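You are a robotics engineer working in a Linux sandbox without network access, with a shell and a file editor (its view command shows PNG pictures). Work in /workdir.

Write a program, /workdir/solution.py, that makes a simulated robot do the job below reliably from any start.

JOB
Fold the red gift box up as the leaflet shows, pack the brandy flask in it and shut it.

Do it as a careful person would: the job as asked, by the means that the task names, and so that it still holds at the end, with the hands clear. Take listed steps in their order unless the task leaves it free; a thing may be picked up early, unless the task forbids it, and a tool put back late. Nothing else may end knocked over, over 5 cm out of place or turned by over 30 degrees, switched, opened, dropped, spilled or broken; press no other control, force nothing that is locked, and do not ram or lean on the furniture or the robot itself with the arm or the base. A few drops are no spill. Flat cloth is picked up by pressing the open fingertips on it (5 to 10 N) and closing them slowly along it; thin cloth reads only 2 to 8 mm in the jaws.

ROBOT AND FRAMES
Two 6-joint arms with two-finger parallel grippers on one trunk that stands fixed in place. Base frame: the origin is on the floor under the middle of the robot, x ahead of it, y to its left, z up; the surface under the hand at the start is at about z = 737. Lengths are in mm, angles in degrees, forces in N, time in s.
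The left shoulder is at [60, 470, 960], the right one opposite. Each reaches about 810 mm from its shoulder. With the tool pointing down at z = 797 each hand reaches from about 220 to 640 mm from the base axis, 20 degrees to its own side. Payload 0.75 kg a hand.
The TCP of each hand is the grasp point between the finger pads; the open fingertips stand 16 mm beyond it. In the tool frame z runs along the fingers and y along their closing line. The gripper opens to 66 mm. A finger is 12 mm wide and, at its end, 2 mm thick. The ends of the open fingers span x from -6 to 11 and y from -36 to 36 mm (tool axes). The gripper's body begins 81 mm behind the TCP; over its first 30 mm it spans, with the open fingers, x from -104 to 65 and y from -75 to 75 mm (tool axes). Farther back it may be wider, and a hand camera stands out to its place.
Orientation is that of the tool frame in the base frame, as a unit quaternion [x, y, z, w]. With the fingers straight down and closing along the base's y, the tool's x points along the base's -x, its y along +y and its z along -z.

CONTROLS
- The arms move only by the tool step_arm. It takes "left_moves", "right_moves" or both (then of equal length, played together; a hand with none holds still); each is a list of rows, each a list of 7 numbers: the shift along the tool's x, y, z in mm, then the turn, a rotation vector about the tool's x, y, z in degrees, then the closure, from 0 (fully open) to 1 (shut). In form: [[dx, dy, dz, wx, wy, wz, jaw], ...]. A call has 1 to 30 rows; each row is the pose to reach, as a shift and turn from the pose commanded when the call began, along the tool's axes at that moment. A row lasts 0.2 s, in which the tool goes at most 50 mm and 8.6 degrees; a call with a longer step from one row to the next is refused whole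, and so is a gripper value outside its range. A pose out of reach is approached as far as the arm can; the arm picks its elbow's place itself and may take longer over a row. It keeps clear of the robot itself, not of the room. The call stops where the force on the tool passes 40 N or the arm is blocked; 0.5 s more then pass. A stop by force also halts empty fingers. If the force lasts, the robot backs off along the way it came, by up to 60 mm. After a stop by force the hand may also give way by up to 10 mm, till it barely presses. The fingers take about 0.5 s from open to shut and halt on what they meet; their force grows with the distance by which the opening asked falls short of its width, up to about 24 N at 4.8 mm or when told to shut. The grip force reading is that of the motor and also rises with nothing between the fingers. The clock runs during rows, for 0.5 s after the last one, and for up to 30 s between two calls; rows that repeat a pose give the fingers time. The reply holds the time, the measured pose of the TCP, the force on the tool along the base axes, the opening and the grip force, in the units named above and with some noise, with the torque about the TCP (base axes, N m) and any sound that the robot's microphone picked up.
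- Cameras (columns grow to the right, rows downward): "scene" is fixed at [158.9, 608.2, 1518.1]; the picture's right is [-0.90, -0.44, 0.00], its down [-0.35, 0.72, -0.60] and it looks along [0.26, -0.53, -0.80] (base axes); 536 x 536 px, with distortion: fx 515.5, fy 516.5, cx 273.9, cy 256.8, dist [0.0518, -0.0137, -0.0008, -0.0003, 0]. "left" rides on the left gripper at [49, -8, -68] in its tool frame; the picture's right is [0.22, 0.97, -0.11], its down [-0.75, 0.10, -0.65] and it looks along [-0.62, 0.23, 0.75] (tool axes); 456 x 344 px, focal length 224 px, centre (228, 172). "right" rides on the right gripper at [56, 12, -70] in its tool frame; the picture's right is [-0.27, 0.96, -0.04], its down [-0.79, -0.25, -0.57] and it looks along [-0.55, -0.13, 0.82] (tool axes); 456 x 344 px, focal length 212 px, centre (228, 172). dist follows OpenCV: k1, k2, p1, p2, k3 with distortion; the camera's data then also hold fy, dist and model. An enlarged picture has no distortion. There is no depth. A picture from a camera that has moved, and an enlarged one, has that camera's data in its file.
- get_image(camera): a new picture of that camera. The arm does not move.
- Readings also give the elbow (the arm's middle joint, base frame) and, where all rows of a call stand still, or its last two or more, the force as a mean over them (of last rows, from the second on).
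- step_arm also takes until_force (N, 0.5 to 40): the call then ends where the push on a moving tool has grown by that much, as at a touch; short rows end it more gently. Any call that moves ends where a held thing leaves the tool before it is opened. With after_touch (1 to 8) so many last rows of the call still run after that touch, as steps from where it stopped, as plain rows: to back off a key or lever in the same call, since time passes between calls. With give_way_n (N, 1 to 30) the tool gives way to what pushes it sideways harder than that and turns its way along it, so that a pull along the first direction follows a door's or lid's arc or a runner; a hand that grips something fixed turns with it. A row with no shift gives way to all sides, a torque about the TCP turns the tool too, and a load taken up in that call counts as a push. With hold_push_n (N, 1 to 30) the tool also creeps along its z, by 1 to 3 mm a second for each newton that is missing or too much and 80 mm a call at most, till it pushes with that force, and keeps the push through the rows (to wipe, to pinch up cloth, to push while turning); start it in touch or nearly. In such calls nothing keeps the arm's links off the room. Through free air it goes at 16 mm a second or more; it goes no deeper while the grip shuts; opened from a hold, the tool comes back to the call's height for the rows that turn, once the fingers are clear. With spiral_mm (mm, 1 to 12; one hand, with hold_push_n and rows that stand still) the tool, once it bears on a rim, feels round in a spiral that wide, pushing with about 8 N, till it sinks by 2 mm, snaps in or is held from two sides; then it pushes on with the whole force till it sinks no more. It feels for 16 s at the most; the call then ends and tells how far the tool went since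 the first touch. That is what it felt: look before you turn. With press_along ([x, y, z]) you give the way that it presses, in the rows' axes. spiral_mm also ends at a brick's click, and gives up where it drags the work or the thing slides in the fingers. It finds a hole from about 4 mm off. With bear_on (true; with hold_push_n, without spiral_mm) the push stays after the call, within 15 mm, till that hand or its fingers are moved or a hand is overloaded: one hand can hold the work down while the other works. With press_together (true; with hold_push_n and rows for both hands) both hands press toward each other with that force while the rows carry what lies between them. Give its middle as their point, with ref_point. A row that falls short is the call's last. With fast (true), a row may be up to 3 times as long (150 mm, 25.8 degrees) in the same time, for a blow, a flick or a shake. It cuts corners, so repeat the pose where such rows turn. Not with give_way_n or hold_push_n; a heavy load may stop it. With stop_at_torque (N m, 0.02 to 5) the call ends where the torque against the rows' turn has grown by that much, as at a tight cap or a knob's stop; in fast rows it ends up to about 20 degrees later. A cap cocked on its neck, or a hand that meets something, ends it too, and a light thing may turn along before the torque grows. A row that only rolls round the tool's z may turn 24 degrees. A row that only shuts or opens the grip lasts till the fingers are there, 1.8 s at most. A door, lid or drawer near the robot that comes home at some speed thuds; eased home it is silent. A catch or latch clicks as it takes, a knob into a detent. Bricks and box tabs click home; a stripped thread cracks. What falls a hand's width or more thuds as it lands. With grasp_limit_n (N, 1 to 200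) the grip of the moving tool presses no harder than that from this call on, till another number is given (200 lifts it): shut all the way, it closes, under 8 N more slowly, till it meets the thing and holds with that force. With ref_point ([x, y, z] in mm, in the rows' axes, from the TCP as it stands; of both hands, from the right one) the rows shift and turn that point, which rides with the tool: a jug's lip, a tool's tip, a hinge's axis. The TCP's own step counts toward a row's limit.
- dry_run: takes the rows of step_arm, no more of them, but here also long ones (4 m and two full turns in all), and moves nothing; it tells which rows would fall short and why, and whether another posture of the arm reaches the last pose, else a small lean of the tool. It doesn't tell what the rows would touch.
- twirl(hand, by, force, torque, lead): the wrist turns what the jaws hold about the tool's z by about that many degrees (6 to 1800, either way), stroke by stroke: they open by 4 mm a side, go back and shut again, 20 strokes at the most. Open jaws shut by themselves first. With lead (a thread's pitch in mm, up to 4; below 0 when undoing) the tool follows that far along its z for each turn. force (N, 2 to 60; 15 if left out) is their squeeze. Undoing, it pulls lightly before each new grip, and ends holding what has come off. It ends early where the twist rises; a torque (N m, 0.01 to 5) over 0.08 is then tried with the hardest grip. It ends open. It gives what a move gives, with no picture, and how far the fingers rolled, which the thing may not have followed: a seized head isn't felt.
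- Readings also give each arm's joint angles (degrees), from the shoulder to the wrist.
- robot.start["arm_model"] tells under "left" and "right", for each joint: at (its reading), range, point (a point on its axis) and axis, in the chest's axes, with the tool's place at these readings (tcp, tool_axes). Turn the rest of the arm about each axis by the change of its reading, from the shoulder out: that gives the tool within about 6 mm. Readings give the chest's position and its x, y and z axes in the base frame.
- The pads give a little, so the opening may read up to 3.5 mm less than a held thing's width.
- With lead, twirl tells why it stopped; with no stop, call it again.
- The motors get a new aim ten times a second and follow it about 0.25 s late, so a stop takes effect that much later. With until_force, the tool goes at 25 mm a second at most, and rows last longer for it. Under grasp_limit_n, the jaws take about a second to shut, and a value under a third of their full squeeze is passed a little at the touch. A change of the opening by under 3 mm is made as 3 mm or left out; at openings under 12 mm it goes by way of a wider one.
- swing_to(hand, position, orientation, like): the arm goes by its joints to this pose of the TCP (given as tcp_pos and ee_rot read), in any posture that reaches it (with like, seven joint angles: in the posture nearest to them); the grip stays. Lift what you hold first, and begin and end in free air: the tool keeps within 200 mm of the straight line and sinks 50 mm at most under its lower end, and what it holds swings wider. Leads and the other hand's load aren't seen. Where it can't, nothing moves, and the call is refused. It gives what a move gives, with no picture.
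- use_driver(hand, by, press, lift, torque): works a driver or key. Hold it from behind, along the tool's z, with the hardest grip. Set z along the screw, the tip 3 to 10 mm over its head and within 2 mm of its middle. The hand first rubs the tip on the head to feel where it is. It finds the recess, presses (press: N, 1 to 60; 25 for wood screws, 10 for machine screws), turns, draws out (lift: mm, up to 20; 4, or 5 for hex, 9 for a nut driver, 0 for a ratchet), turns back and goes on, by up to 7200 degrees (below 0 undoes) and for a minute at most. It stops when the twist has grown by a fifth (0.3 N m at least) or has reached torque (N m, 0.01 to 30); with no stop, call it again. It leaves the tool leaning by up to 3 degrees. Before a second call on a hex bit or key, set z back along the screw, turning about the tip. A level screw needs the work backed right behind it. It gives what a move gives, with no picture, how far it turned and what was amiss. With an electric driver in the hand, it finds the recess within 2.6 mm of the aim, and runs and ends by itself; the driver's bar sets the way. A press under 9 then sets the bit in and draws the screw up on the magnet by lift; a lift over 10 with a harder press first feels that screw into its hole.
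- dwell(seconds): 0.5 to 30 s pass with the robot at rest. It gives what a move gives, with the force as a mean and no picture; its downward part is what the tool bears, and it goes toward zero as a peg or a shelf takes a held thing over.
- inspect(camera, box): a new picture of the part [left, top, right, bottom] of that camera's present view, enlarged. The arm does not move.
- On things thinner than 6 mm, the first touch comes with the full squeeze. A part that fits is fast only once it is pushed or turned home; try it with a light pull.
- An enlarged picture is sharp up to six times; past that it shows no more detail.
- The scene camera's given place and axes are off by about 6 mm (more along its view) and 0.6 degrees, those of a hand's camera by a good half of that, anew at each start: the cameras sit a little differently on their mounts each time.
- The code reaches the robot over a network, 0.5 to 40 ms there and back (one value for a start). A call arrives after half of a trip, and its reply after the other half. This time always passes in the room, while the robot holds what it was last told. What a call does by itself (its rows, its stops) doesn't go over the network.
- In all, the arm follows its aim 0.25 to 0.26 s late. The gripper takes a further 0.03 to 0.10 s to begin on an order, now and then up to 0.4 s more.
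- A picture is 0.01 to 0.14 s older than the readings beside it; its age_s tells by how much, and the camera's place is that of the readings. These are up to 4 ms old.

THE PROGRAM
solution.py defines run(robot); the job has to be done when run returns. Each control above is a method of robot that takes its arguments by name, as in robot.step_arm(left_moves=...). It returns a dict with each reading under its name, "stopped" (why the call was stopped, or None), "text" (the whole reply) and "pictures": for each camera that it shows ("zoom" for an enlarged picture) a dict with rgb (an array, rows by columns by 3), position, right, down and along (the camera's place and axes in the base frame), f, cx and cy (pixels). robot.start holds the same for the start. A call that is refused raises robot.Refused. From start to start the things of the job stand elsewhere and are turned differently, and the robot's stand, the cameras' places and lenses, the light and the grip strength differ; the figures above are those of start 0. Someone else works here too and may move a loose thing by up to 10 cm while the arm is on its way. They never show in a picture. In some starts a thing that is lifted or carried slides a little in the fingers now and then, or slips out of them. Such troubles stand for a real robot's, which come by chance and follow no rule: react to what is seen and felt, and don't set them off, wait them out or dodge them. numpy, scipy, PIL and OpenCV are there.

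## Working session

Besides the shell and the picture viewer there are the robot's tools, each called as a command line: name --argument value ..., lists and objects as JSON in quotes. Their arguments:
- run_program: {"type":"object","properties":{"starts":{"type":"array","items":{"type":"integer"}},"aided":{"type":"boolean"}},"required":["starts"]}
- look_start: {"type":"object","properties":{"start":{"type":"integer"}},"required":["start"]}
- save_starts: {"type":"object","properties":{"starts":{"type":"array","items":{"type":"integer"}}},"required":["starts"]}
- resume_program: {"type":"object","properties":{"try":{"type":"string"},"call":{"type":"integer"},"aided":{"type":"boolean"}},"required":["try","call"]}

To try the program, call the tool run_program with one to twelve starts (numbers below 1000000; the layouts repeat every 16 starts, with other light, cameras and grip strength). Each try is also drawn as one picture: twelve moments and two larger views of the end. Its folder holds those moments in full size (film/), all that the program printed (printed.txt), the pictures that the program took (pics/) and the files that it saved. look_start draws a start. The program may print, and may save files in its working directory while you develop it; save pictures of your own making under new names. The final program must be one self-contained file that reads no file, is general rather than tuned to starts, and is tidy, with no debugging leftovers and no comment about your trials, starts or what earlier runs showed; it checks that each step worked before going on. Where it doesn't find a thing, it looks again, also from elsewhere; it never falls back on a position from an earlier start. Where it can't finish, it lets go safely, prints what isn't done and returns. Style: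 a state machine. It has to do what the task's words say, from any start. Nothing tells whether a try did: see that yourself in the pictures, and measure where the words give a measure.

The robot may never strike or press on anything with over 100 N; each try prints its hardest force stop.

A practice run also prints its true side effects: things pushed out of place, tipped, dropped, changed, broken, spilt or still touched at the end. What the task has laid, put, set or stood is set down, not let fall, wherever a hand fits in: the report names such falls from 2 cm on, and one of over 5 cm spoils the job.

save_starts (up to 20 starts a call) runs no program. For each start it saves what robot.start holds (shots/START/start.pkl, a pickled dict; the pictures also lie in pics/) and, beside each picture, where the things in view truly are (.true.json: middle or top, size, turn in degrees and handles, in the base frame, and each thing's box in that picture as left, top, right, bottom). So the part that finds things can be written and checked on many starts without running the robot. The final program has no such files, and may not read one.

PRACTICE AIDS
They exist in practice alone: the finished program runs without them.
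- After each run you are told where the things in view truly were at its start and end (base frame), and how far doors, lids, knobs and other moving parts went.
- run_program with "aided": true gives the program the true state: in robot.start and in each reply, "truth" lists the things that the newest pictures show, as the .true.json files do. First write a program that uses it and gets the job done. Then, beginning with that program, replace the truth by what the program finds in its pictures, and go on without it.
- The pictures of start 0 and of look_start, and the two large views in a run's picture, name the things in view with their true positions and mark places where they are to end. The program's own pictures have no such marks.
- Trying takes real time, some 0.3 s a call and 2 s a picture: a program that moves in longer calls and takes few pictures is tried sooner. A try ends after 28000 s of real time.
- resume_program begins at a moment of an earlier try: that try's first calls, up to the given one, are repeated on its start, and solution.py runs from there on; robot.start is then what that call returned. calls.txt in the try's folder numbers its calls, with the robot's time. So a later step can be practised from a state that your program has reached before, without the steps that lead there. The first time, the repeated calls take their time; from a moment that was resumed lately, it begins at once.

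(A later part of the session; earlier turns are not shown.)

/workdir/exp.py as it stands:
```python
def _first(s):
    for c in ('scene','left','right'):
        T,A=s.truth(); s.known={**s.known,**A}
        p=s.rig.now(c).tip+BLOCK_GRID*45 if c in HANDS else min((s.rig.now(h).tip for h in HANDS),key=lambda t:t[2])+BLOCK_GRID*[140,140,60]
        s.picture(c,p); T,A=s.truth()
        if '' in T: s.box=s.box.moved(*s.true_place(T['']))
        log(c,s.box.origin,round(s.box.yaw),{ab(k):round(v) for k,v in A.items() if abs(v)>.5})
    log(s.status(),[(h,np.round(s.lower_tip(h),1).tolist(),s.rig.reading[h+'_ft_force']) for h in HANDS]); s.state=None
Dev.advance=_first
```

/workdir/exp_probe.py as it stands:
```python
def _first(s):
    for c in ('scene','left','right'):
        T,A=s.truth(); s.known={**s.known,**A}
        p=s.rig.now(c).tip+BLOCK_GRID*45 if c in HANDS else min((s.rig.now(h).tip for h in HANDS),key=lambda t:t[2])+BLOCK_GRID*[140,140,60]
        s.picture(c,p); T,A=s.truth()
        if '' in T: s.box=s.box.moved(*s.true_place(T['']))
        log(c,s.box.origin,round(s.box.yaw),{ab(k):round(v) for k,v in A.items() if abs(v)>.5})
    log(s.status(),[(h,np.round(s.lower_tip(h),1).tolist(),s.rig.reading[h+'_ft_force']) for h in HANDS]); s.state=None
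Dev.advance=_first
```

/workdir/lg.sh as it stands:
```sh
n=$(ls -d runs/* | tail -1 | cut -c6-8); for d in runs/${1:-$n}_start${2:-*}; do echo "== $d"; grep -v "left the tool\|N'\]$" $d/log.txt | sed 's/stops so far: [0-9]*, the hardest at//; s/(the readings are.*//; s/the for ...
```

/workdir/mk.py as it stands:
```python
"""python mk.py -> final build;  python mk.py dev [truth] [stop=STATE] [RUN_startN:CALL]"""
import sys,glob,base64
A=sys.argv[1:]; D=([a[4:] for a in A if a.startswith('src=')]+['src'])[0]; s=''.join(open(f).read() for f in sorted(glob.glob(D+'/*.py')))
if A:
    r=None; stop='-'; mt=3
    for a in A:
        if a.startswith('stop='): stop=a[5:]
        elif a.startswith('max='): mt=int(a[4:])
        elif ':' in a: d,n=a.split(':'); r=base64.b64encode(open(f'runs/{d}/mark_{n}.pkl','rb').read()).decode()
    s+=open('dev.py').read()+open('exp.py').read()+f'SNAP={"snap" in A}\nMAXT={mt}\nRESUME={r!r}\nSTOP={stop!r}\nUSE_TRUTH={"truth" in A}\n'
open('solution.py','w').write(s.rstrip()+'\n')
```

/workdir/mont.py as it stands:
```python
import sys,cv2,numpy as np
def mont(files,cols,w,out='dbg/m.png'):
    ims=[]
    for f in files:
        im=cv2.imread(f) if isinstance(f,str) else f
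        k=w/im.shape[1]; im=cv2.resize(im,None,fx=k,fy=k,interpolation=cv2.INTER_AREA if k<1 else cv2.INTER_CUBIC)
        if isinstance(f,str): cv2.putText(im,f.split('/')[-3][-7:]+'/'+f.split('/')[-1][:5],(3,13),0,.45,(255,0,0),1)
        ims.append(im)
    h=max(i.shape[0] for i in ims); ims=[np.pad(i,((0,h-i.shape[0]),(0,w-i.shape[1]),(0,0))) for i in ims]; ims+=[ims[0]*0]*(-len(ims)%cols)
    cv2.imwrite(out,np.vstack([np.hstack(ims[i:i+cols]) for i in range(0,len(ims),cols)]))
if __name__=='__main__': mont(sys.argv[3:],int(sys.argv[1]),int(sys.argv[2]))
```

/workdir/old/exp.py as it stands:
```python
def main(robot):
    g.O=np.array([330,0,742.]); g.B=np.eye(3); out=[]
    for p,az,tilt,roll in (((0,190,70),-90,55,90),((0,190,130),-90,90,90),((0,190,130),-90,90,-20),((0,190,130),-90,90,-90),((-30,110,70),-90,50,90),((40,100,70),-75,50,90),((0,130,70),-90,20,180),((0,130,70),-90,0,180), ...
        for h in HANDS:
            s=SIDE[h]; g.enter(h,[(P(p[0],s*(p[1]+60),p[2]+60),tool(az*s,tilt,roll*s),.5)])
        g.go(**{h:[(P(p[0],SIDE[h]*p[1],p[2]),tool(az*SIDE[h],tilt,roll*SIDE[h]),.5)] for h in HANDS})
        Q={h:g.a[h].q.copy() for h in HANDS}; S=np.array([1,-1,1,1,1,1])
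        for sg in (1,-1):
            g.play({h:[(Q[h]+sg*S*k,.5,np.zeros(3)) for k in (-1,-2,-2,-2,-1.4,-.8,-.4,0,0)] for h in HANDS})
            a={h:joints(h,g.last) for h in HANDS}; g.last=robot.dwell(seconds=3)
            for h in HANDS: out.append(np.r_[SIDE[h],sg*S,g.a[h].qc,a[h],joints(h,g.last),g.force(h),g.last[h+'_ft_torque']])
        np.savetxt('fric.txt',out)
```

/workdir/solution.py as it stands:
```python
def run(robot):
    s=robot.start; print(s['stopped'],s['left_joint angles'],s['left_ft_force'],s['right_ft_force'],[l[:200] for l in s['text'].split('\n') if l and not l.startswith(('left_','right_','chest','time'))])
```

```bash
cd /workdir && cp exp_probe.py exp.py && python mk.py dev 089_start226:302 && cat runs/087_start226/printed.txt | cut -c1-300 | head -30; sed -n 322,330p runs/089_start226/calls.txt
```

```text
fold the side walls: stopped in row 30 (left hand): the force on the tool passed its limit at 40 N (the readings are from after the stop); the commanded pose is now the measured one
fold the side walls: stopped in row 28 (left hand): the force on the tool passed its limit at 40 N (the readings are from after the stop); the commanded pose is now the measured one
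fold the side walls: stopped in row 29 (left hand): the force on the tool passed its limit at 40 N (the readings are from after the stop); the commanded pose is now the measured one
fold the side walls: stopped in row 30 (left hand): the force on the tool passed its limit at 40 N (the readings are from after the stop); the commanded pose is now the measured one
fold the side walls: stopped in row 30 (left hand): the force on the tool passed its limit at 40 N (the readings are from after the stop); the commanded pose is now the measured one
fold the side walls: stopped in row 30 (left hand): the force on the tool passed its limit at 40 N (the readings are from after the stop); the commanded pose is now the measured one
fold the side walls: stopped in row 30 (left hand): the force on the tool passed its limit at 40 N (the readings are from after the stop); the commanded pose is now the measured one
fold the side walls: stopped in row 30 (left hand): the force on the tool passed its limit at 40 N (the readings are from after the stop); the commanded pose is now the measured one
Not done: fold the side walls, fold the tuck, fold the left wing, fold the right wing, pack the flask, guide the wings in, shut the lid
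322 737.6 s inspect
323 742.0 s step_arm
324 743.8 s step_arm
325 749.9 s step_arm
326 756.4 s step_arm
327 762.2 s step_arm
328 768.7 s dwell
329 774.2 s step_arm
330 778.3 s step_arm
```

resume_program --try "087_start226" --call 333 --aided true

```text
start 226: the program ran to its end; ended at 785 s after 3 calls; force stops 0; side effects: gift box front is still touched; gift box left side is still touched; picture: runs/098_start226/film.png
truly, at the start (base frame, mm): red gift box middle [344.0, 239.0, 746.0], turned -71.0 degrees; brandy flask middle [519.0, -239.0, 757.0], turned -21.0 degrees; red gift box inside top [348.0, 240.0, 748.0], turned -71.0 degrees; red gift box back wall middle [423.0, 265.0, 746.0], turned to -0.0 degrees (shut 90.0, open 0.0); red gift box lid middle [499.0, 291.0, 746.0], turned to -0.0 degrees (shut 90.0, open 0.0); red gift box left lid wing middle [470.0, 383.0, 746.0], turned to 0.0 degrees (shut 90.0, open 0.0); red gift box left back ear middle [386.0, 368.0, 746.0], turned to 0.0 degrees (shut 90.0, open 0.0); red gift box tuck flap middle [572.0, 315.0, 746.0], turned to -0.0 degrees (shut 90.0, open 0.0); red gift box left outer wall middle [307.0, 349.0, 746.0], turned to -0.0 degrees (shut 90.0, open 0.0); red gift box right lid wing middle [531.0, 199.0, 746.0], turned to 0.0 degrees (shut 90.0, open 0.0); red gift box left wall top middle [298.0, 378.0, 746.0], turned to -0.0 degrees (shut 90.0, open 0.0); red gift box right back ear middle [456.0, 161.0, 746.0], turned to 0.0 degrees (shut 90.0, open 0.0); red gift box left inner wall middle [288.0, 406.0, 746.0], turned to -0.0 degrees (shut 90.0, open 0.0); red gift box right outer wall middle [381.0, 129.0, 746.0], turned to -0.0 degrees (shut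 90.0, open 0.0); red gift box front wall middle [266.0, 213.0, 746.0], turned to 0.0 degrees (shut 90.0, open 0.0); red gift box left front ear middle [233.0, 317.0, 746.0], turned to -0.0 degrees (shut 90.0, open 0.0)
truly, at the end (base frame, mm): red gift box middle [349.0, 15.0, 746.0], turned -89.0 degrees; brandy flask middle [516.0, -348.0, 757.0], turned 75.0 degrees; red gift box inside top [353.0, 15.0, 748.0], turned -89.0 degrees; red gift box left wall top middle [347.0, 127.0, 799.0], turned to 4.4 degrees (shut 90.0, open 0.0); red gift box left inner wall middle [347.0, 134.0, 828.0], turned to 7.4 degrees (shut 90.0, open 0.0); red gift box left outer wall middle [347.0, 115.0, 771.0], turned to 65.4 degrees (shut 90.0, open 0.0); red gift box front wall middle [293.0, 14.0, 773.0], turned to 90.8 degrees (shut 90.0, open 0.0); red gift box left front ear middle [316.0, 100.0, 772.0], turned to 89.0 degrees (shut 90.0, open 0.0); red gift box left back ear middle [380.0, 101.0, 773.0], turned to 88.4 degrees (shut 90.0, open 0.0); red gift box right inner wall middle [350.0, -67.0, 775.0], turned to 98.1 degrees (shut 90.0, open 0.0); red gift box right wall top middle [350.0, -71.0, 801.0], turned to 81.0 degrees (shut 90.0, open 0.0); red gift box right outer wall middle [350.0, -74.0, 774.0], turned to 89.5 degrees (shut 90.0, open 0.0); red gift box left lid wing middle [390.0, 110.0, 855.0], turned to 24.6 degrees (shut 90.0, open 0.0); red gift box right back ear middle [382.0, -70.0, 773.0], turned to 89.5 degrees (shut 90.0, open 0.0); red gift box back wall middle [405.0, 15.0, 774.0], turned to 88.4 degrees (shut 90.0, open 0.0); red gift box lid middle [400.0, 15.0, 854.0], turned to 7.5 degrees (shut 90.0, open 0.0)
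truly, parts that move: red gift box back wall turns from 90 (shut) to 0 (open) degrees: -0 at the start, -0.1 to 137.1 on the way, 88.4 at the end; red gift box lid turns from 90 (shut) to 0 (open) degrees: -0 at the start, -0 to 12.9 on the way, 7.5 at the end; red gift box left lid wing turns from 90 (shut) to 0 (open) degrees: 0 at the start, -0.2 to 46.6 on the way, 24.6 at the end; red gift box left back ear turns from 90 (shut) to 0 (open) degrees: 0 at the start, -3.7 to 151 on the way, 88.4 at the end; red gift box tuck flap turns from 90 (shut) to 0 (open) degrees: -0 at the start, -0 to 1.4 on the way, 0.2 at the end; red gift box left outer wall turns from 90 (shut) to 0 (open) degrees: -0 at the start, -6.1 to 65.4 on the way, 65.4 at the end; red gift box right lid wing turns from 90 (shut) to 0 (open) degrees: 0 at the start, 0 to 2.1 on the way, 1.2 at the end; red gift box left wall top turns from 90 (shut) to 0 (open) degrees: -0 at the start, -1.2 to 17.2 on the way, 4.4 at the end
```

```bash
cd /workdir && cat runs/098_start226/log.txt | cut -c1-400; ls runs/098_start226/pics; python mont.py 3 520 runs/098_start226/pics/*.png
```

```text
#302 fold the side walls
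scene [352.  17. 744.] 1 {'lt': 4, 'li': 7, 'lo': 65, 'front': 91, 'lfe': 89, 'rfe': 90, 'lbe': 88, 'ri': 98, 'rt': 81, 'ro': 90, 'lw': 25, 'rbe': 90, 'back': 88}
left [352.  17. 744.] 1 {'lt': 4, 'li': 7, 'lo': 65, 'front': 91, 'lfe': 89, 'rfe': 90, 'lbe': 88, 'ri': 98, 'rt': 81, 'ro': 90, 'lw': 25, 'rbe': 90, 'back': 88}
right [352.  17. 744.] 1 {'lt': 4, 'li': 7, 'lo': 65, 'front': 91, 'lfe': 89, 'rfe': 90, 'lbe': 88, 'ri': 98, 'rt': 81, 'ro': 90, 'lw': 25, 'rbe': 90, 'back': 88}
lo=65 lw=25 [0 0 0] t0 l -15,86,58 g66 F13 r -53,36,26 g2 F15 [('left', [-18.3, 104.1, 30.5], [8.0, -1.1, -9.6]), ('right', [-52.2, 35.5, 25.5], [-3.7, -5.7, 13.6])]
#305 None
383_zoom.json
383_zoom.png
384_zoom.json
384_zoom.png
385_zoom.json
385_zoom.png
```

View /workdir/dbg/m.png

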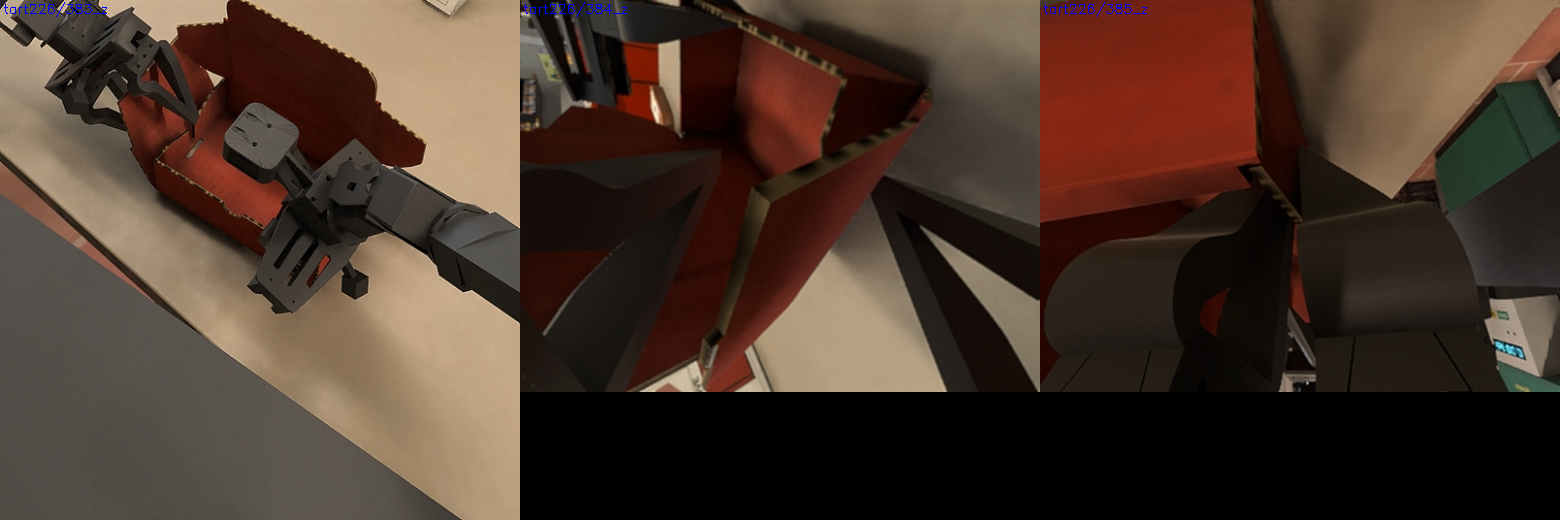

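resume_program --try "087_start226" --call 332 --aided true

```text
start 226: the program ran to its end; ended at 778 s after 3 calls; force stops 0; side effects: gift box front is still touched; picture: runs/099_start226/film.png
truly, at the start (base frame, mm): red gift box middle [344.0, 239.0, 746.0], turned -71.0 degrees; brandy flask middle [519.0, -239.0, 757.0], turned -21.0 degrees; red gift box inside top [348.0, 240.0, 748.0], turned -71.0 degrees; red gift box back wall middle [423.0, 265.0, 746.0], turned to -0.0 degrees (shut 90.0, open 0.0); red gift box lid middle [499.0, 291.0, 746.0], turned to -0.0 degrees (shut 90.0, open 0.0); red gift box left lid wing middle [470.0, 383.0, 746.0], turned to 0.0 degrees (shut 90.0, open 0.0); red gift box left back ear middle [386.0, 368.0, 746.0], turned to 0.0 degrees (shut 90.0, open 0.0); red gift box tuck flap middle [572.0, 315.0, 746.0], turned to -0.0 degrees (shut 90.0, open 0.0); red gift box left outer wall middle [307.0, 349.0, 746.0], turned to -0.0 degrees (shut 90.0, open 0.0); red gift box right lid wing middle [531.0, 199.0, 746.0], turned to 0.0 degrees (shut 90.0, open 0.0); red gift box left wall top middle [298.0, 378.0, 746.0], turned to -0.0 degrees (shut 90.0, open 0.0); red gift box right back ear middle [456.0, 161.0, 746.0], turned to 0.0 degrees (shut 90.0, open 0.0); red gift box left inner wall middle [288.0, 406.0, 746.0], turned to -0.0 degrees (shut 90.0, open 0.0); red gift box right outer wall middle [381.0, 129.0, 746.0], turned to -0.0 degrees (shut 90.0, open 0.0); red gift box front wall middle [266.0, 213.0, 746.0], turned to 0.0 degrees (shut 90.0, open 0.0); red gift box left front ear middle [233.0, 317.0, 746.0], turned to -0.0 degrees (shut 90.0, open 0.0)
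truly, at the end (base frame, mm): red gift box middle [348.0, 15.0, 746.0], turned -89.0 degrees; brandy flask middle [516.0, -348.0, 757.0], turned 75.0 degrees; red gift box inside top [353.0, 15.0, 748.0], turned -89.0 degrees; red gift box front wall middle [293.0, 14.0, 773.0], turned to 90.7 degrees (shut 90.0, open 0.0); red gift box left inner wall middle [345.0, 190.0, 753.0], turned to 7.1 degrees (shut 90.0, open 0.0); red gift box right inner wall middle [350.0, -67.0, 775.0], turned to 98.1 degrees (shut 90.0, open 0.0); red gift box right wall top middle [350.0, -71.0, 801.0], turned to 81.0 degrees (shut 90.0, open 0.0); red gift box right outer wall middle [350.0, -74.0, 774.0], turned to 89.5 degrees (shut 90.0, open 0.0); red gift box left wall top middle [346.0, 161.0, 747.0], turned to 4.0 degrees (shut 90.0, open 0.0); red gift box right back ear middle [382.0, -70.0, 773.0], turned to 89.5 degrees (shut 90.0, open 0.0); red gift box left outer wall middle [346.0, 131.0, 747.0], turned to 0.7 degrees (shut 90.0, open 0.0); red gift box back wall middle [404.0, 16.0, 774.0], turned to 88.4 degrees (shut 90.0, open 0.0); red gift box left front ear middle [316.0, 100.0, 772.0], turned to 89.0 degrees (shut 90.0, open 0.0); red gift box lid middle [400.0, 15.0, 854.0], turned to 7.5 degrees (shut 90.0, open 0.0); red gift box left back ear middle [379.0, 101.0, 773.0], turned to 88.4 degrees (shut 90.0, open 0.0); red gift box right lid wing middle [401.0, -82.0, 855.0], turned to 1.2 degrees (shut 90.0, open 0.0)
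truly, parts that move: red gift box back wall turns from 90 (shut) to 0 (open) degrees: -0 at the start, -0.1 to 137.1 on the way, 88.4 at the end; red gift box lid turns from 90 (shut) to 0 (open) degrees: -0 at the start, -0 to 12.9 on the way, 7.5 at the end; red gift box left lid wing turns from 90 (shut) to 0 (open) degrees: 0 at the start, -0.2 to 46.6 on the way, 24.6 at the end; red gift box left back ear turns from 90 (shut) to 0 (open) degrees: 0 at the start, -3.7 to 151 on the way, 88.4 at the end; red gift box tuck flap turns from 90 (shut) to 0 (open) degrees: -0 at the start, -0 to 1.4 on the way, 0.2 at the end; red gift box left outer wall turns from 90 (shut) to 0 (open) degrees: -0 at the start, -6.1 to 14 on the way, 0.7 at the end; red gift box right lid wing turns from 90 (shut) to 0 (open) degrees: 0 at the start, 0 to 2.1 on the way, 1.2 at the end; red gift box left wall top turns from 90 (shut) to 0 (open) degrees: -0 at the start, -1.2 to 17.2 on the way, 4 at the end
```

resume_program --try "087_start226" --call 334 --aided true

```text
start 226: the program ran to its end; ended at 791 s after 3 calls; force stops 1, the hardest at 40 N; side effects: gift box front is still touched; gift box left roll is still touched; picture: runs/100_start226/film.png
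truly, at the start (base frame, mm): red gift box middle [344.0, 239.0, 746.0], turned -71.0 degrees; brandy flask middle [519.0, -239.0, 757.0], turned -21.0 degrees; red gift box inside top [348.0, 240.0, 748.0], turned -71.0 degrees; red gift box back wall middle [423.0, 265.0, 746.0], turned to -0.0 degrees (shut 90.0, open 0.0); red gift box lid middle [499.0, 291.0, 746.0], turned to -0.0 degrees (shut 90.0, open 0.0); red gift box left lid wing middle [470.0, 383.0, 746.0], turned to 0.0 degrees (shut 90.0, open 0.0); red gift box left back ear middle [386.0, 368.0, 746.0], turned to 0.0 degrees (shut 90.0, open 0.0); red gift box tuck flap middle [572.0, 315.0, 746.0], turned to -0.0 degrees (shut 90.0, open 0.0); red gift box left outer wall middle [307.0, 349.0, 746.0], turned to -0.0 degrees (shut 90.0, open 0.0); red gift box right lid wing middle [531.0, 199.0, 746.0], turned to 0.0 degrees (shut 90.0, open 0.0); red gift box left wall top middle [298.0, 378.0, 746.0], turned to -0.0 degrees (shut 90.0, open 0.0); red gift box right back ear middle [456.0, 161.0, 746.0], turned to 0.0 degrees (shut 90.0, open 0.0); red gift box left inner wall middle [288.0, 406.0, 746.0], turned to -0.0 degrees (shut 90.0, open 0.0); red gift box right outer wall middle [381.0, 129.0, 746.0], turned to -0.0 degrees (shut 90.0, open 0.0); red gift box front wall middle [266.0, 213.0, 746.0], turned to 0.0 degrees (shut 90.0, open 0.0); red gift box left front ear middle [233.0, 317.0, 746.0], turned to -0.0 degrees (shut 90.0, open 0.0)
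truly, at the end (base frame, mm): red gift box middle [383.0, -17.0, 746.0], turned -100.0 degrees; brandy flask middle [516.0, -348.0, 757.0], turned 75.0 degrees; red gift box inside top [388.0, -18.0, 748.0], turned -100.0 degrees; red gift box left inner wall middle [399.0, 78.0, 832.0], turned to -14.7 degrees (shut 90.0, open 0.0); red gift box left wall top middle [398.0, 70.0, 804.0], turned to -3.0 degrees (shut 90.0, open 0.0); red gift box front wall middle [329.0, -8.0, 773.0], turned to 90.6 degrees (shut 90.0, open 0.0); red gift box left outer wall middle [398.0, 70.0, 774.0], turned to 90.7 degrees (shut 90.0, open 0.0); red gift box left front ear middle [366.0, 69.0, 772.0], turned to 98.9 degrees (shut 90.0, open 0.0); red gift box left lid wing middle [439.0, 61.0, 856.0], turned to 64.2 degrees (shut 90.0, open 0.0); red gift box right inner wall middle [369.0, -98.0, 775.0], turned to 98.1 degrees (shut 90.0, open 0.0); red gift box right wall top middle [369.0, -101.0, 801.0], turned to 81.1 degrees (shut 90.0, open 0.0); red gift box right outer wall middle [368.0, -105.0, 774.0], turned to 89.5 degrees (shut 90.0, open 0.0); red gift box left back ear middle [430.0, 59.0, 773.0], turned to 96.7 degrees (shut 90.0, open 0.0); red gift box right back ear middle [402.0, -107.0, 773.0], turned to 89.5 degrees (shut 90.0, open 0.0); red gift box back wall middle [440.0, -27.0, 774.0], turned to 86.1 degrees (shut 90.0, open 0.0); red gift box lid middle [442.0, -27.0, 854.0], turned to 3.3 degrees (shut 90.0, open 0.0)
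truly, parts that move: red gift box back wall turns from 90 (shut) to 0 (open) degrees: -0 at the start, -0 to 88.4 on the way, 86.1 at the end; red gift box lid turns from 90 (shut) to 0 (open) degrees: -0 at the start, -0 to 7.5 on the way, 3.3 at the end; red gift box left lid wing turns from 90 (shut) to 0 (open) degrees: 0 at the start, 0 to 64.9 on the way, 64.2 at the end; red gift box left back ear turns from 90 (shut) to 0 (open) degrees: 0 at the start, 0 to 101 on the way, 96.7 at the end; red gift box tuck flap turns from 90 (shut) to 0 (open) degrees: -0 at the start, -0 to -0 on the way, -0 at the end; red gift box left outer wall turns from 90 (shut) to 0 (open) degrees: -0 at the start, -0 to 90.9 on the way, 90.7 at the end; red gift box right lid wing turns from 90 (shut) to 0 (open) degrees: 0 at the start, 0 to 0 on the way, 0 at the end; red gift box left wall top turns from 90 (shut) to 0 (open) degrees: -0 at the start, -3 to 4.4 on the way, -3 at the end
```

```bash
cd /workdir && cat runs/099_start226/log.txt runs/100_start226/log.txt | cut -c1-400; python mont.py 3 520 runs/099_start226/pics/*.png runs/100_start226/pics/*.png
```

```text
#302 fold the side walls
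scene [351.  17. 744.] 1 {'front': 91, 'rfe': 90, 'li': 7, 'ri': 98, 'rt': 81, 'ro': 90, 'lt': 4, 'rbe': 90, 'lo': 1, 'back': 88, 'lfe': 89, 'lid': 8, 'lbe': 88}
left [351.  17. 744.] 1 {'front': 91, 'rfe': 90, 'li': 7, 'ri': 98, 'rt': 81, 'ro': 90, 'lt': 4, 'rbe': 90, 'lo': 1, 'back': 88, 'lfe': 89, 'lid': 8, 'lbe': 88}
right [351.  17. 744.] 1 {'front': 91, 'rfe': 90, 'li': 7, 'ri': 98, 'rt': 81, 'ro': 90, 'lt': 4, 'rbe': 90, 'lo': 1, 'back': 88, 'lfe': 89, 'lid': 8, 'lbe': 88}
lid=8 [0 0 0] t0 l -18,196,41 g66 F7 r -52,36,26 g2 F14 [('left', [-19.6, 214.3, 13.8], [-5.2, 0.6, 5.0]), ('right', [-51.4, 35.5, 25.5], [-4.0, -5.3, 12.3])]
#305 None
#302 fold the side walls
scene [386. -15. 744.] -10 {'li': -15, 'lt': -3, 'front': 91, 'lo': 91, 'lfe': 103, 'lw': 65, 'ri': 98, 'rt': 81, 'ro': 90, 'lbe': 100, 'rbe': 89, 'back': 86, 'lid': 3}
left [386. -15. 744.] -10 {'li': -15, 'lt': -3, 'front': 91, 'lo': 91, 'lfe': 100, 'lw': 64, 'ri': 98, 'rt': 81, 'ro': 90, 'lbe': 97, 'rbe': 90, 'back': 86, 'lid': 3}
right [386. -15. 744.] -10 {'li': -15, 'lt': -3, 'front': 91, 'lo': 91, 'lfe': 99, 'lw': 64, 'ri': 98, 'rt': 81, 'ro': 90, 'lbe': 97, 'rbe': 90, 'back': 86, 'lid': 3}
lbe=97 lfe=99 li=-15 lo=91 lt=-3 lw=64 lid=3 [0 0 0] t0 l -16,82,79 g40 F4 r -54,33,24 g3 F3 [('left', [-21.5, 93.2, 63.4], [3.5, -1.4, -1.1]), ('right', [-52.0, 32.8, 23.7], [2.8, -1.3, 1.6])]
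#305 None
```

View /workdir/dbg/m.png

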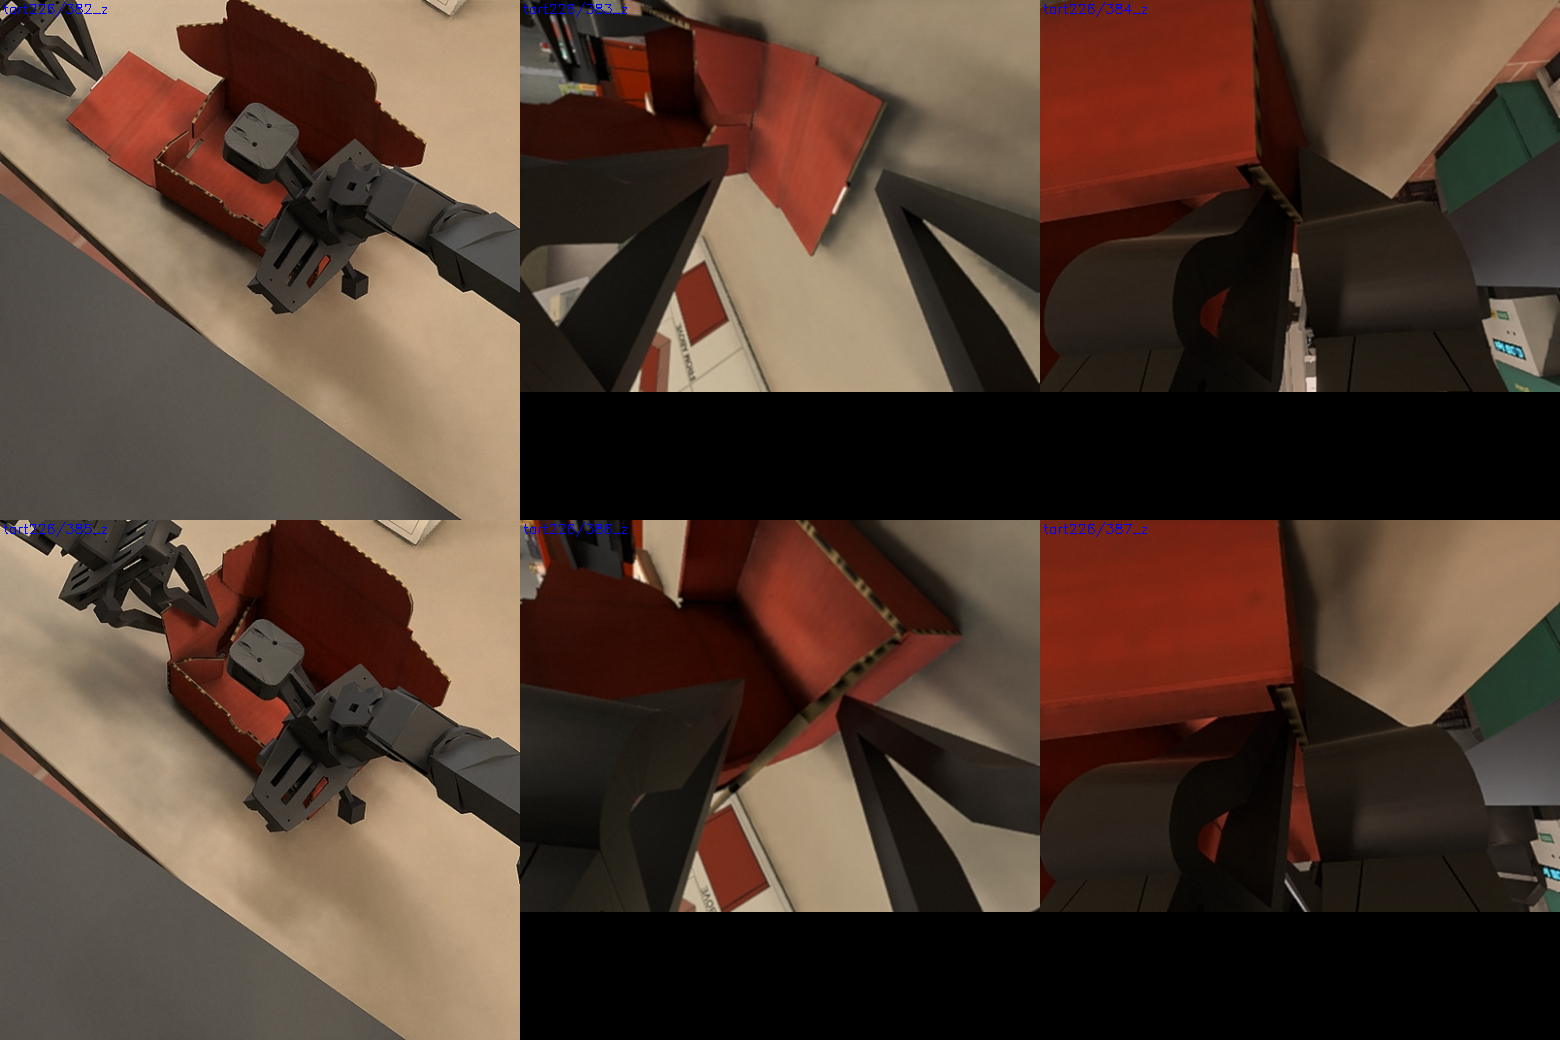

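```bash
cd /workdir && bash lg.sh 089 226 | cut -c1-300; for f in runs/0[6-8]*_start*/full.txt; do awk -v f=$f '/fold the tuck|wing$|pack the flask|guide the wings|shut the lid/{exit} /[ ][lr]w=/&&!/look/{print f, $0}' $f | cut -c1-140; done | head -40; grep -n "dwell" runs/087_start226/calls.txt | head -40 | tr '\n' ';'
```

```text
== runs/089_start226
#0 things; box [349. 241. 744.] 19 [178. 110.  54.] flask (array([ 525., -235.]), -20) leaf [665. 185.] -7 edge 220
#68 table; #87 table; #87 blank;    look0 NO FIT
#102 blank;    look3 err [253  10] [3. 0. 0.] li:-6/5 lo:8/1
#140 walls;    look4 err [214  11] [3. 0. 0.] lo:7/1 li:-4/5
#181 ears; #216 ears; #255 walls;   TEXT 289 ['heard: click']
#302 walls;   TEXT 342 ['heard: click']
#360 tuck; 
runs/073_start2/full.txt 373 latch_side+7 back=88 li=75 lo=90 lt=-83 lw=10 [ 1 -5 -2] t0 l -1,83,28 g12 F6 r -53,35,29 g2 F3
6:6 15.9 s dwell;11:11 29.6 s dwell;14:14 32.9 s dwell;17:17 37.9 s dwell;21:21 40.3 s dwell;24:24 45.0 s dwell;27:27 48.0 s dwell;31:31 51.8 s dwell;34:34 54.7 s dwell;37:37 57.0 s dwell;41:41 63.0 s dwell;44:44 66.7 s dwell;48:48 77.2 s dwell;53:53 90.1 s dwell;56:56 94.2 s dwell;59:59 96.7 s dwell;63:63 100.1 s dwell;66:66 103.5 s dwell;70:70 120.0 s dwell;75:75 127.0 s dwell;91:91 163.3 s dwell;97:97 167.2 s dwell;105:105 188.9 s dwell;135:135 253.4 s dwell;142:142 268.6 s dwell;168:168 326.5 s dwell;171:171 345.4 s dwell;177:177 369.3 s dwell;181:181 372.4 s dwell;193:193 398.7 s dwell;199:199 416.9 s dwell;202:202 427.3 s dwell;209:209 450.3 s dwell;212:212 461.3 s dwell;219:219 486.7 s dwell;222:222 497.6 s dwell;230:230 510.5 s dwell;242:242 544.5 s dwell;248:248 562.3 s dwell;251:251 572.4 s dwell;
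```

```bash
cd /workdir; awk '$1>=70&&$1<=260{printf "%s:%s%s ", $1, substr($4,1,2), ($4=="dwell"?"@"$2:"")}' runs/087_start226/calls.txt; echo; ls runs/087_start226/pics/*.png | sed 's/.*\///' | tr '\n' ' '; ls runs/087_start226/film
```

```text
70:dw@120.0 71:ge 72:st 73:st 74:st 75:dw@127.0 76:ge 77:st 78:st 79:st 80:st 81:st 82:st 83:st 84:st 85:st 86:st 87:st 88:st 89:st 90:st 91:dw@163.3 92:in 93:in 94:ge 95:in 96:st 97:dw@167.2 98:in 99:in 100:st 101:st 102:st 103:st 104:st 105:dw@188.9 106:in 107:in 108:st 109:st 110:st 111:st 112:st 113:st 114:st 115:st 116:st 117:st 118:st 119:st 120:st 121:st 122:st 123:st 124:st 125:st 126:st 127:st 128:st 129:st 130:st 131:st 132:st 133:st 134:st 135:dw@253.4 136:in 137:in 138:st 139:st 140:st 141:st 142:dw@268.6 143:in 144:in 145:st 146:st 147:st 148:st 149:st 150:st 151:st 152:st 153:st 154:st 155:st 156:st 157:st 158:st 159:st 160:st 161:st 162:st 163:st 164:st 165:st 166:st 167:st 168:dw@326.5 169:st 170:st 171:dw@345.4 172:st 173:st 174:st 175:st 176:st 177:dw@369.3 178:in 179:in 180:st 181:dw@372.4 182:in 183:in 184:st 185:st 186:st 187:st 188:st 189:st 190:st 191:st 192:st 193:dw@398.7 194:in 195:in 196:st 197:st 198:st 199:dw@416.9 200:st 201:st 202:dw@427.3 203:in 204:in 205:st 206:st 207:st 208:st 209:dw@450.3 210:st 211:st 212:dw@461.3 213:in 214:in 215:st 216:st 217:st 218:st 219:dw@486.7 220:st 221:st 222:dw@497.6 223:in 224:in 225:st 226:st 227:st 228:st 229:st 230:dw@510.5 231:in 232:in 233:st 234:st 235:st 236:st 237:st 238:st 239:st 240:st 241:st 242:dw@544.5 243:in 244:in 245:st 246:st 247:st 248:dw@562.3 249:st 250:st 251:dw@572.4 252:in 253:in 254:st 255:st 256:st 257:st 258:dw@594.5 259:st 260:st 
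000_left.png 000_right.png 000_scene.png 003_zoom.png 008_left.png 009_zoom.png 015_left.png 018_left.png 022_left.png 023_zoom.png 026_left.png 030_left.png 033_left.png 034_zoom.png 038_left.png 041_left.png 045_left.png 046_zoom.png 050_left.png 053_left.png 059_right.png 060_zoom.png 066_right.png 070_right.png 073_right.png 074_zoom.png 078_right.png 081_right.png 087_right.png 093_right.png 112_zoom.png 113_zoom.png 114_left.png 116_zoom.png 119_zoom.png 120_zoom.png 129_zoom.png 130_zoom.png 164_zoom.png 165_zoom.png 172_zoom.png 173_zoom.png 213_zoom.png 214_zoom.png 217_zoom.png 218_zoom.png 230_zoom.png 231_zoom.png 241_zoom.png 242_zoom.png 252_zoom.png 253_zoom.png 263_zoom.png 264_zoom.png 272_zoom.png 273_zoom.png 285_zoom.png 286_zoom.png 295_zoom.png 296_zoom.png 306_zoom.png 307_zoom.png 319_zoom.png 320_zoom.png 349_zoom.png 350_zoom.png 365_zoom.png 366_zoom.png 377_zoom.png 378_zoom.png 395_zoom.png 396_zoom.png 397_right.png 398_zoom.png 401_zoom.png 402_zoom.png 407_zoom.png 408_zoom.png 419_zoom.png 420_zoom.png 437_zoom.png 438_zoom.png 439_right.png 440_zoom.png 443_zoom.png 444_zoom.png 448_zoom.png 449_zoom.png 461_zoom.png 462_zoom.png 479_zoom.png 480_zoom.png 484_zoom.png 485_zoom.png 497_zoom.png 498_zoom.png 514_zoom.png 515_zoom.png 516_right.png 517_zoom.png 520_zoom.png 521_zoom.png 526_zoom.png 527_zoom.png 538_zoom.png 539_zoom.png 556_zoom.png 557_zoom.png 558_right.png 559_zoom.png 562_zoom.png 563_zoom.png 567_zoom.png 568_zoom.png 580_zoom.png 581_zoom.png 597_zoom.png 598_zoom.png 599_right.png 600_zoom.png 603_zoom.png 604_zoom.png 609_zoom.png 610_zoom.png 621_zoom.png 622_zoom.png 639_zoom.png 640_zoom.png 641_right.png 642_zoom.png 645_zoom.png 646_zoom.png 650_zoom.png 651_zoom.png 662_zoom.png 663_zoom.png 680_zoom.png 681_zoom.png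 00_0s.png
01_51s.png
02_100s.png
03_155s.png
04_218s.png
05_337s.png
06_480s.png
07_747s.png
08_881s.png
09_1033s.png
10_1280s.png
11_1450s.png
```

```bash
cd /workdir && python mont.py 4 400 $(for n in 129 164 172 213 230 241 252 263 272 285 306 319; do echo runs/087_start226/pics/${n}_zoom.png; done)
```

```text
(no output)
```

View /workdir/dbg/m.png

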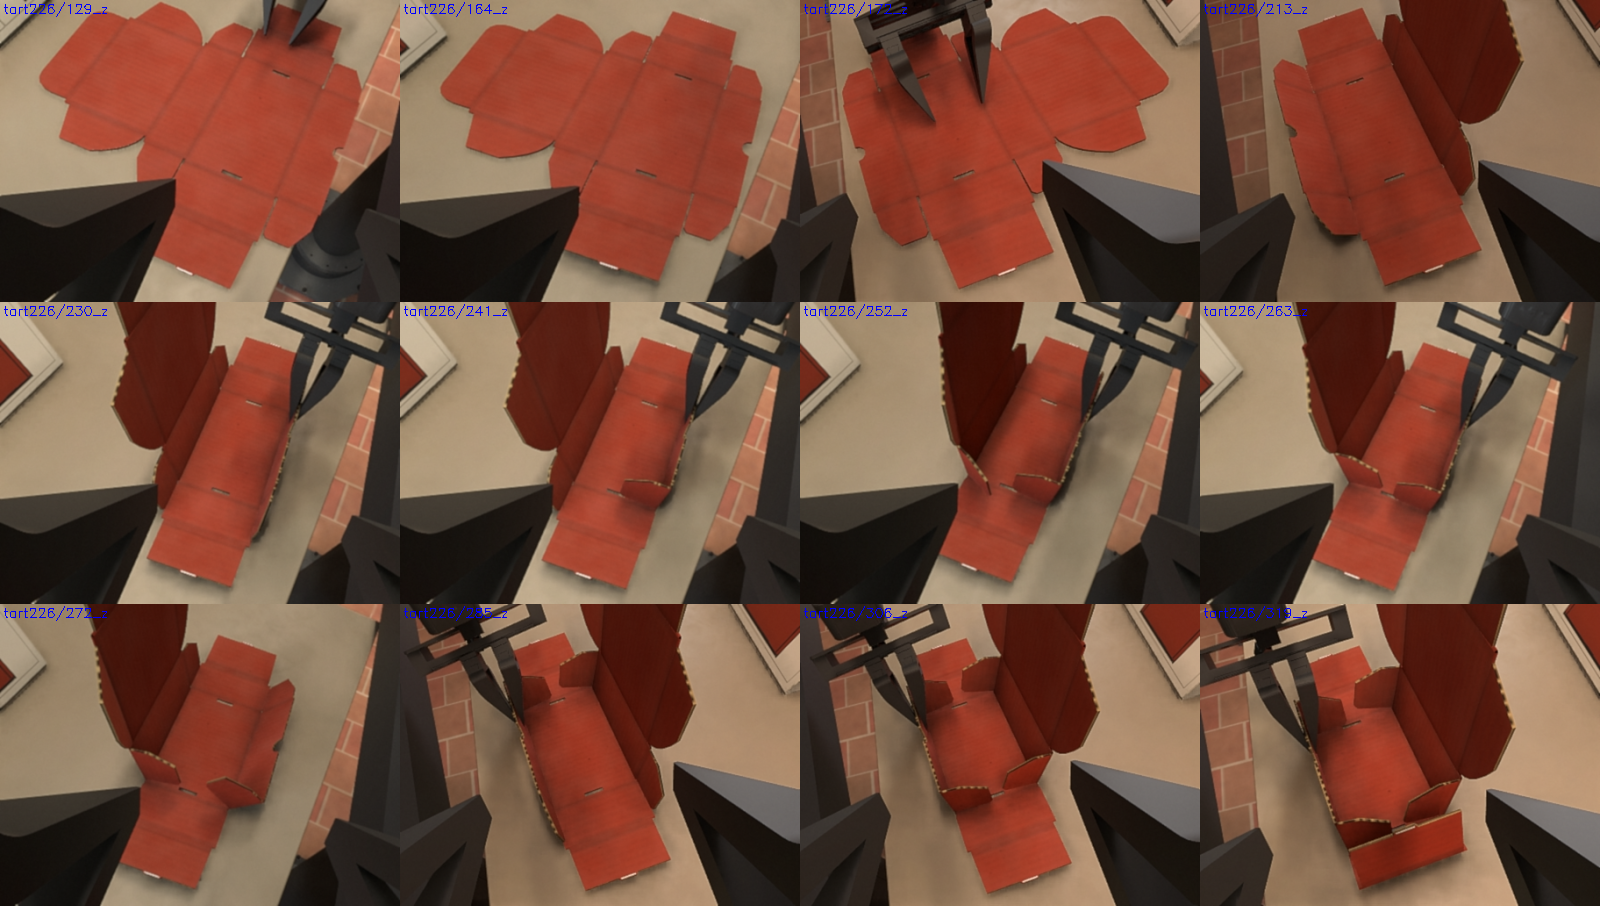

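resume_program --try "087_start226" --call 206 --aided true

```text
start 226: the program ran to its end; ended at 434 s after 3 calls; force stops 0; side effects: gift box front is still touched; picture: runs/101_start226/film.png
truly, at the start (base frame, mm): red gift box middle [344.0, 239.0, 746.0], turned -71.0 degrees; brandy flask middle [519.0, -239.0, 757.0], turned -21.0 degrees; red gift box inside top [348.0, 240.0, 748.0], turned -71.0 degrees; red gift box back wall middle [423.0, 265.0, 746.0], turned to -0.0 degrees (shut 90.0, open 0.0); red gift box lid middle [499.0, 291.0, 746.0], turned to -0.0 degrees (shut 90.0, open 0.0); red gift box left lid wing middle [470.0, 383.0, 746.0], turned to 0.0 degrees (shut 90.0, open 0.0); red gift box left back ear middle [386.0, 368.0, 746.0], turned to 0.0 degrees (shut 90.0, open 0.0); red gift box tuck flap middle [572.0, 315.0, 746.0], turned to -0.0 degrees (shut 90.0, open 0.0); red gift box left outer wall middle [307.0, 349.0, 746.0], turned to -0.0 degrees (shut 90.0, open 0.0); red gift box right lid wing middle [531.0, 199.0, 746.0], turned to 0.0 degrees (shut 90.0, open 0.0); red gift box left wall top middle [298.0, 378.0, 746.0], turned to -0.0 degrees (shut 90.0, open 0.0); red gift box right back ear middle [456.0, 161.0, 746.0], turned to 0.0 degrees (shut 90.0, open 0.0); red gift box left inner wall middle [288.0, 406.0, 746.0], turned to -0.0 degrees (shut 90.0, open 0.0); red gift box right outer wall middle [381.0, 129.0, 746.0], turned to -0.0 degrees (shut 90.0, open 0.0); red gift box front wall middle [266.0, 213.0, 746.0], turned to 0.0 degrees (shut 90.0, open 0.0); red gift box left front ear middle [233.0, 317.0, 746.0], turned to -0.0 degrees (shut 90.0, open 0.0)
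truly, at the end (base frame, mm): red gift box middle [351.0, 13.0, 746.0], turned -89.0 degrees; brandy flask middle [516.0, -348.0, 757.0], turned 75.0 degrees; red gift box inside top [355.0, 13.0, 748.0], turned -89.0 degrees; red gift box front wall middle [293.0, 12.0, 773.0], turned to 84.9 degrees (shut 90.0, open 0.0); red gift box right front ear middle [295.0, -97.0, 772.0], turned to 1.1 degrees (shut 90.0, open 0.0); red gift box right outer wall middle [352.0, -103.0, 747.0], turned to 1.7 degrees (shut 90.0, open 0.0); red gift box left front ear middle [316.0, 98.0, 774.0], turned to 89.2 degrees (shut 90.0, open 0.0); red gift box right wall top middle [353.0, -134.0, 748.0], turned to 1.7 degrees (shut 90.0, open 0.0); red gift box back wall middle [416.0, 14.0, 772.0], turned to 69.6 degrees (shut 90.0, open 0.0); red gift box right back ear middle [417.0, -95.0, 770.0], turned to -1.2 degrees (shut 90.0, open 0.0); red gift box left inner wall middle [349.0, 188.0, 753.0], turned to 7.2 degrees (shut 90.0, open 0.0); red gift box right inner wall middle [353.0, -163.0, 753.0], turned to 7.4 degrees (shut 90.0, open 0.0); red gift box lid middle [437.0, 14.0, 850.0], turned to 7.5 degrees (shut 90.0, open 0.0); red gift box left wall top middle [349.0, 159.0, 747.0], turned to 4.2 degrees (shut 90.0, open 0.0); red gift box right lid wing middle [438.0, -83.0, 851.0], turned to 1.3 degrees (shut 90.0, open 0.0); red gift box left lid wing middle [436.0, 111.0, 851.0], turned to -0.2 degrees (shut 90.0, open 0.0)
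truly, parts that move: red gift box back wall turns from 90 (shut) to 0 (open) degrees: -0 at the start, -0.1 to 137.1 on the way, 69.6 at the end; red gift box lid turns from 90 (shut) to 0 (open) degrees: -0 at the start, -0 to 7.8 on the way, 7.5 at the end; red gift box left lid wing turns from 90 (shut) to 0 (open) degrees: 0 at the start, -0.2 to 0.1 on the way, -0.2 at the end; red gift box left back ear turns from 90 (shut) to 0 (open) degrees: 0 at the start, -3.7 to 0.1 on the way, -1.2 at the end; red gift box tuck flap turns from 90 (shut) to 0 (open) degrees: -0 at the start, -0 to 1.4 on the way, 1.4 at the end; red gift box left outer wall turns from 90 (shut) to 0 (open) degrees: -0 at the start, -6.1 to 14 on the way, 0.5 at the end; red gift box right lid wing turns from 90 (shut) to 0 (open) degrees: 0 at the start, 0 to 2.1 on the way, 1.3 at the end; red gift box left wall top turns from 90 (shut) to 0 (open) degrees: -0 at the start, -1.2 to 17.2 on the way, 4.2 at the end
```

resume_program --try "087_start226" --call 208 --aided true

```text
start 226: the program ran to its end; ended at 444 s after 3 calls; force stops 0; side effects: gift box front is still touched; gift box left back ear is still touched; gift box left dust is still touched; picture: runs/102_start226/film.png
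truly, at the start (base frame, mm): red gift box middle [344.0, 239.0, 746.0], turned -71.0 degrees; brandy flask middle [519.0, -239.0, 757.0], turned -21.0 degrees; red gift box inside top [348.0, 240.0, 748.0], turned -71.0 degrees; red gift box back wall middle [423.0, 265.0, 746.0], turned to -0.0 degrees (shut 90.0, open 0.0); red gift box lid middle [499.0, 291.0, 746.0], turned to -0.0 degrees (shut 90.0, open 0.0); red gift box left lid wing middle [470.0, 383.0, 746.0], turned to 0.0 degrees (shut 90.0, open 0.0); red gift box left back ear middle [386.0, 368.0, 746.0], turned to 0.0 degrees (shut 90.0, open 0.0); red gift box tuck flap middle [572.0, 315.0, 746.0], turned to -0.0 degrees (shut 90.0, open 0.0); red gift box left outer wall middle [307.0, 349.0, 746.0], turned to -0.0 degrees (shut 90.0, open 0.0); red gift box right lid wing middle [531.0, 199.0, 746.0], turned to 0.0 degrees (shut 90.0, open 0.0); red gift box left wall top middle [298.0, 378.0, 746.0], turned to -0.0 degrees (shut 90.0, open 0.0); red gift box right back ear middle [456.0, 161.0, 746.0], turned to 0.0 degrees (shut 90.0, open 0.0); red gift box left inner wall middle [288.0, 406.0, 746.0], turned to -0.0 degrees (shut 90.0, open 0.0); red gift box right outer wall middle [381.0, 129.0, 746.0], turned to -0.0 degrees (shut 90.0, open 0.0); red gift box front wall middle [266.0, 213.0, 746.0], turned to 0.0 degrees (shut 90.0, open 0.0); red gift box left front ear middle [233.0, 317.0, 746.0], turned to -0.0 degrees (shut 90.0, open 0.0)
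truly, at the end (base frame, mm): red gift box middle [362.0, -1.0, 746.0], turned -98.0 degrees; brandy flask middle [516.0, -348.0, 757.0], turned 75.0 degrees; red gift box inside top [367.0, -1.0, 748.0], turned -98.0 degrees; red gift box left back ear middle [410.0, 89.0, 772.0], turned to 63.8 degrees (shut 90.0, open 0.0); red gift box front wall middle [306.0, 7.0, 773.0], turned to 85.7 degrees (shut 90.0, open 0.0); red gift box left outer wall middle [379.0, 114.0, 746.0], turned to 0.0 degrees (shut 90.0, open 0.0); red gift box left wall top middle [383.0, 144.0, 747.0], turned to 4.1 degrees (shut 90.0, open 0.0); red gift box left lid wing middle [414.0, 89.0, 853.0], turned to 18.1 degrees (shut 90.0, open 0.0); red gift box right front ear middle [291.0, -101.0, 772.0], turned to 1.1 degrees (shut 90.0, open 0.0); red gift box left front ear middle [341.0, 89.0, 774.0], turned to 89.1 degrees (shut 90.0, open 0.0); red gift box left inner wall middle [387.0, 173.0, 752.0], turned to 7.2 degrees (shut 90.0, open 0.0); red gift box right outer wall middle [346.0, -116.0, 747.0], turned to 1.7 degrees (shut 90.0, open 0.0); red gift box back wall middle [418.0, -9.0, 774.0], turned to 88.7 degrees (shut 90.0, open 0.0); red gift box lid middle [407.0, -7.0, 853.0], turned to 14.0 degrees (shut 90.0, open 0.0); red gift box right wall top middle [342.0, -146.0, 748.0], turned to 1.7 degrees (shut 90.0, open 0.0); red gift box right lid wing middle [392.0, -103.0, 854.0], turned to 1.3 degrees (shut 90.0, open 0.0)
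truly, parts that move: red gift box back wall turns from 90 (shut) to 0 (open) degrees: -0 at the start, -0 to 89.7 on the way, 88.7 at the end; red gift box lid turns from 90 (shut) to 0 (open) degrees: -0 at the start, -0 to 14 on the way, 14 at the end; red gift box left lid wing turns from 90 (shut) to 0 (open) degrees: 0 at the start, -0.2 to 18.1 on the way, 18.1 at the end; red gift box left back ear turns from 90 (shut) to 0 (open) degrees: 0 at the start, 0 to 63.8 on the way, 63.8 at the end; red gift box tuck flap turns from 90 (shut) to 0 (open) degrees: -0 at the start, -0 to -0 on the way, -0 at the end; red gift box left outer wall turns from 90 (shut) to 0 (open) degrees: -0 at the start, -0 to 0.5 on the way, 0 at the end; red gift box right lid wing turns from 90 (shut) to 0 (open) degrees: 0 at the start, 0 to 1.3 on the way, 1.3 at the end; red gift box left wall top turns from 90 (shut) to 0 (open) degrees: -0 at the start, -0 to 4.2 on the way, 4.1 at the end
```

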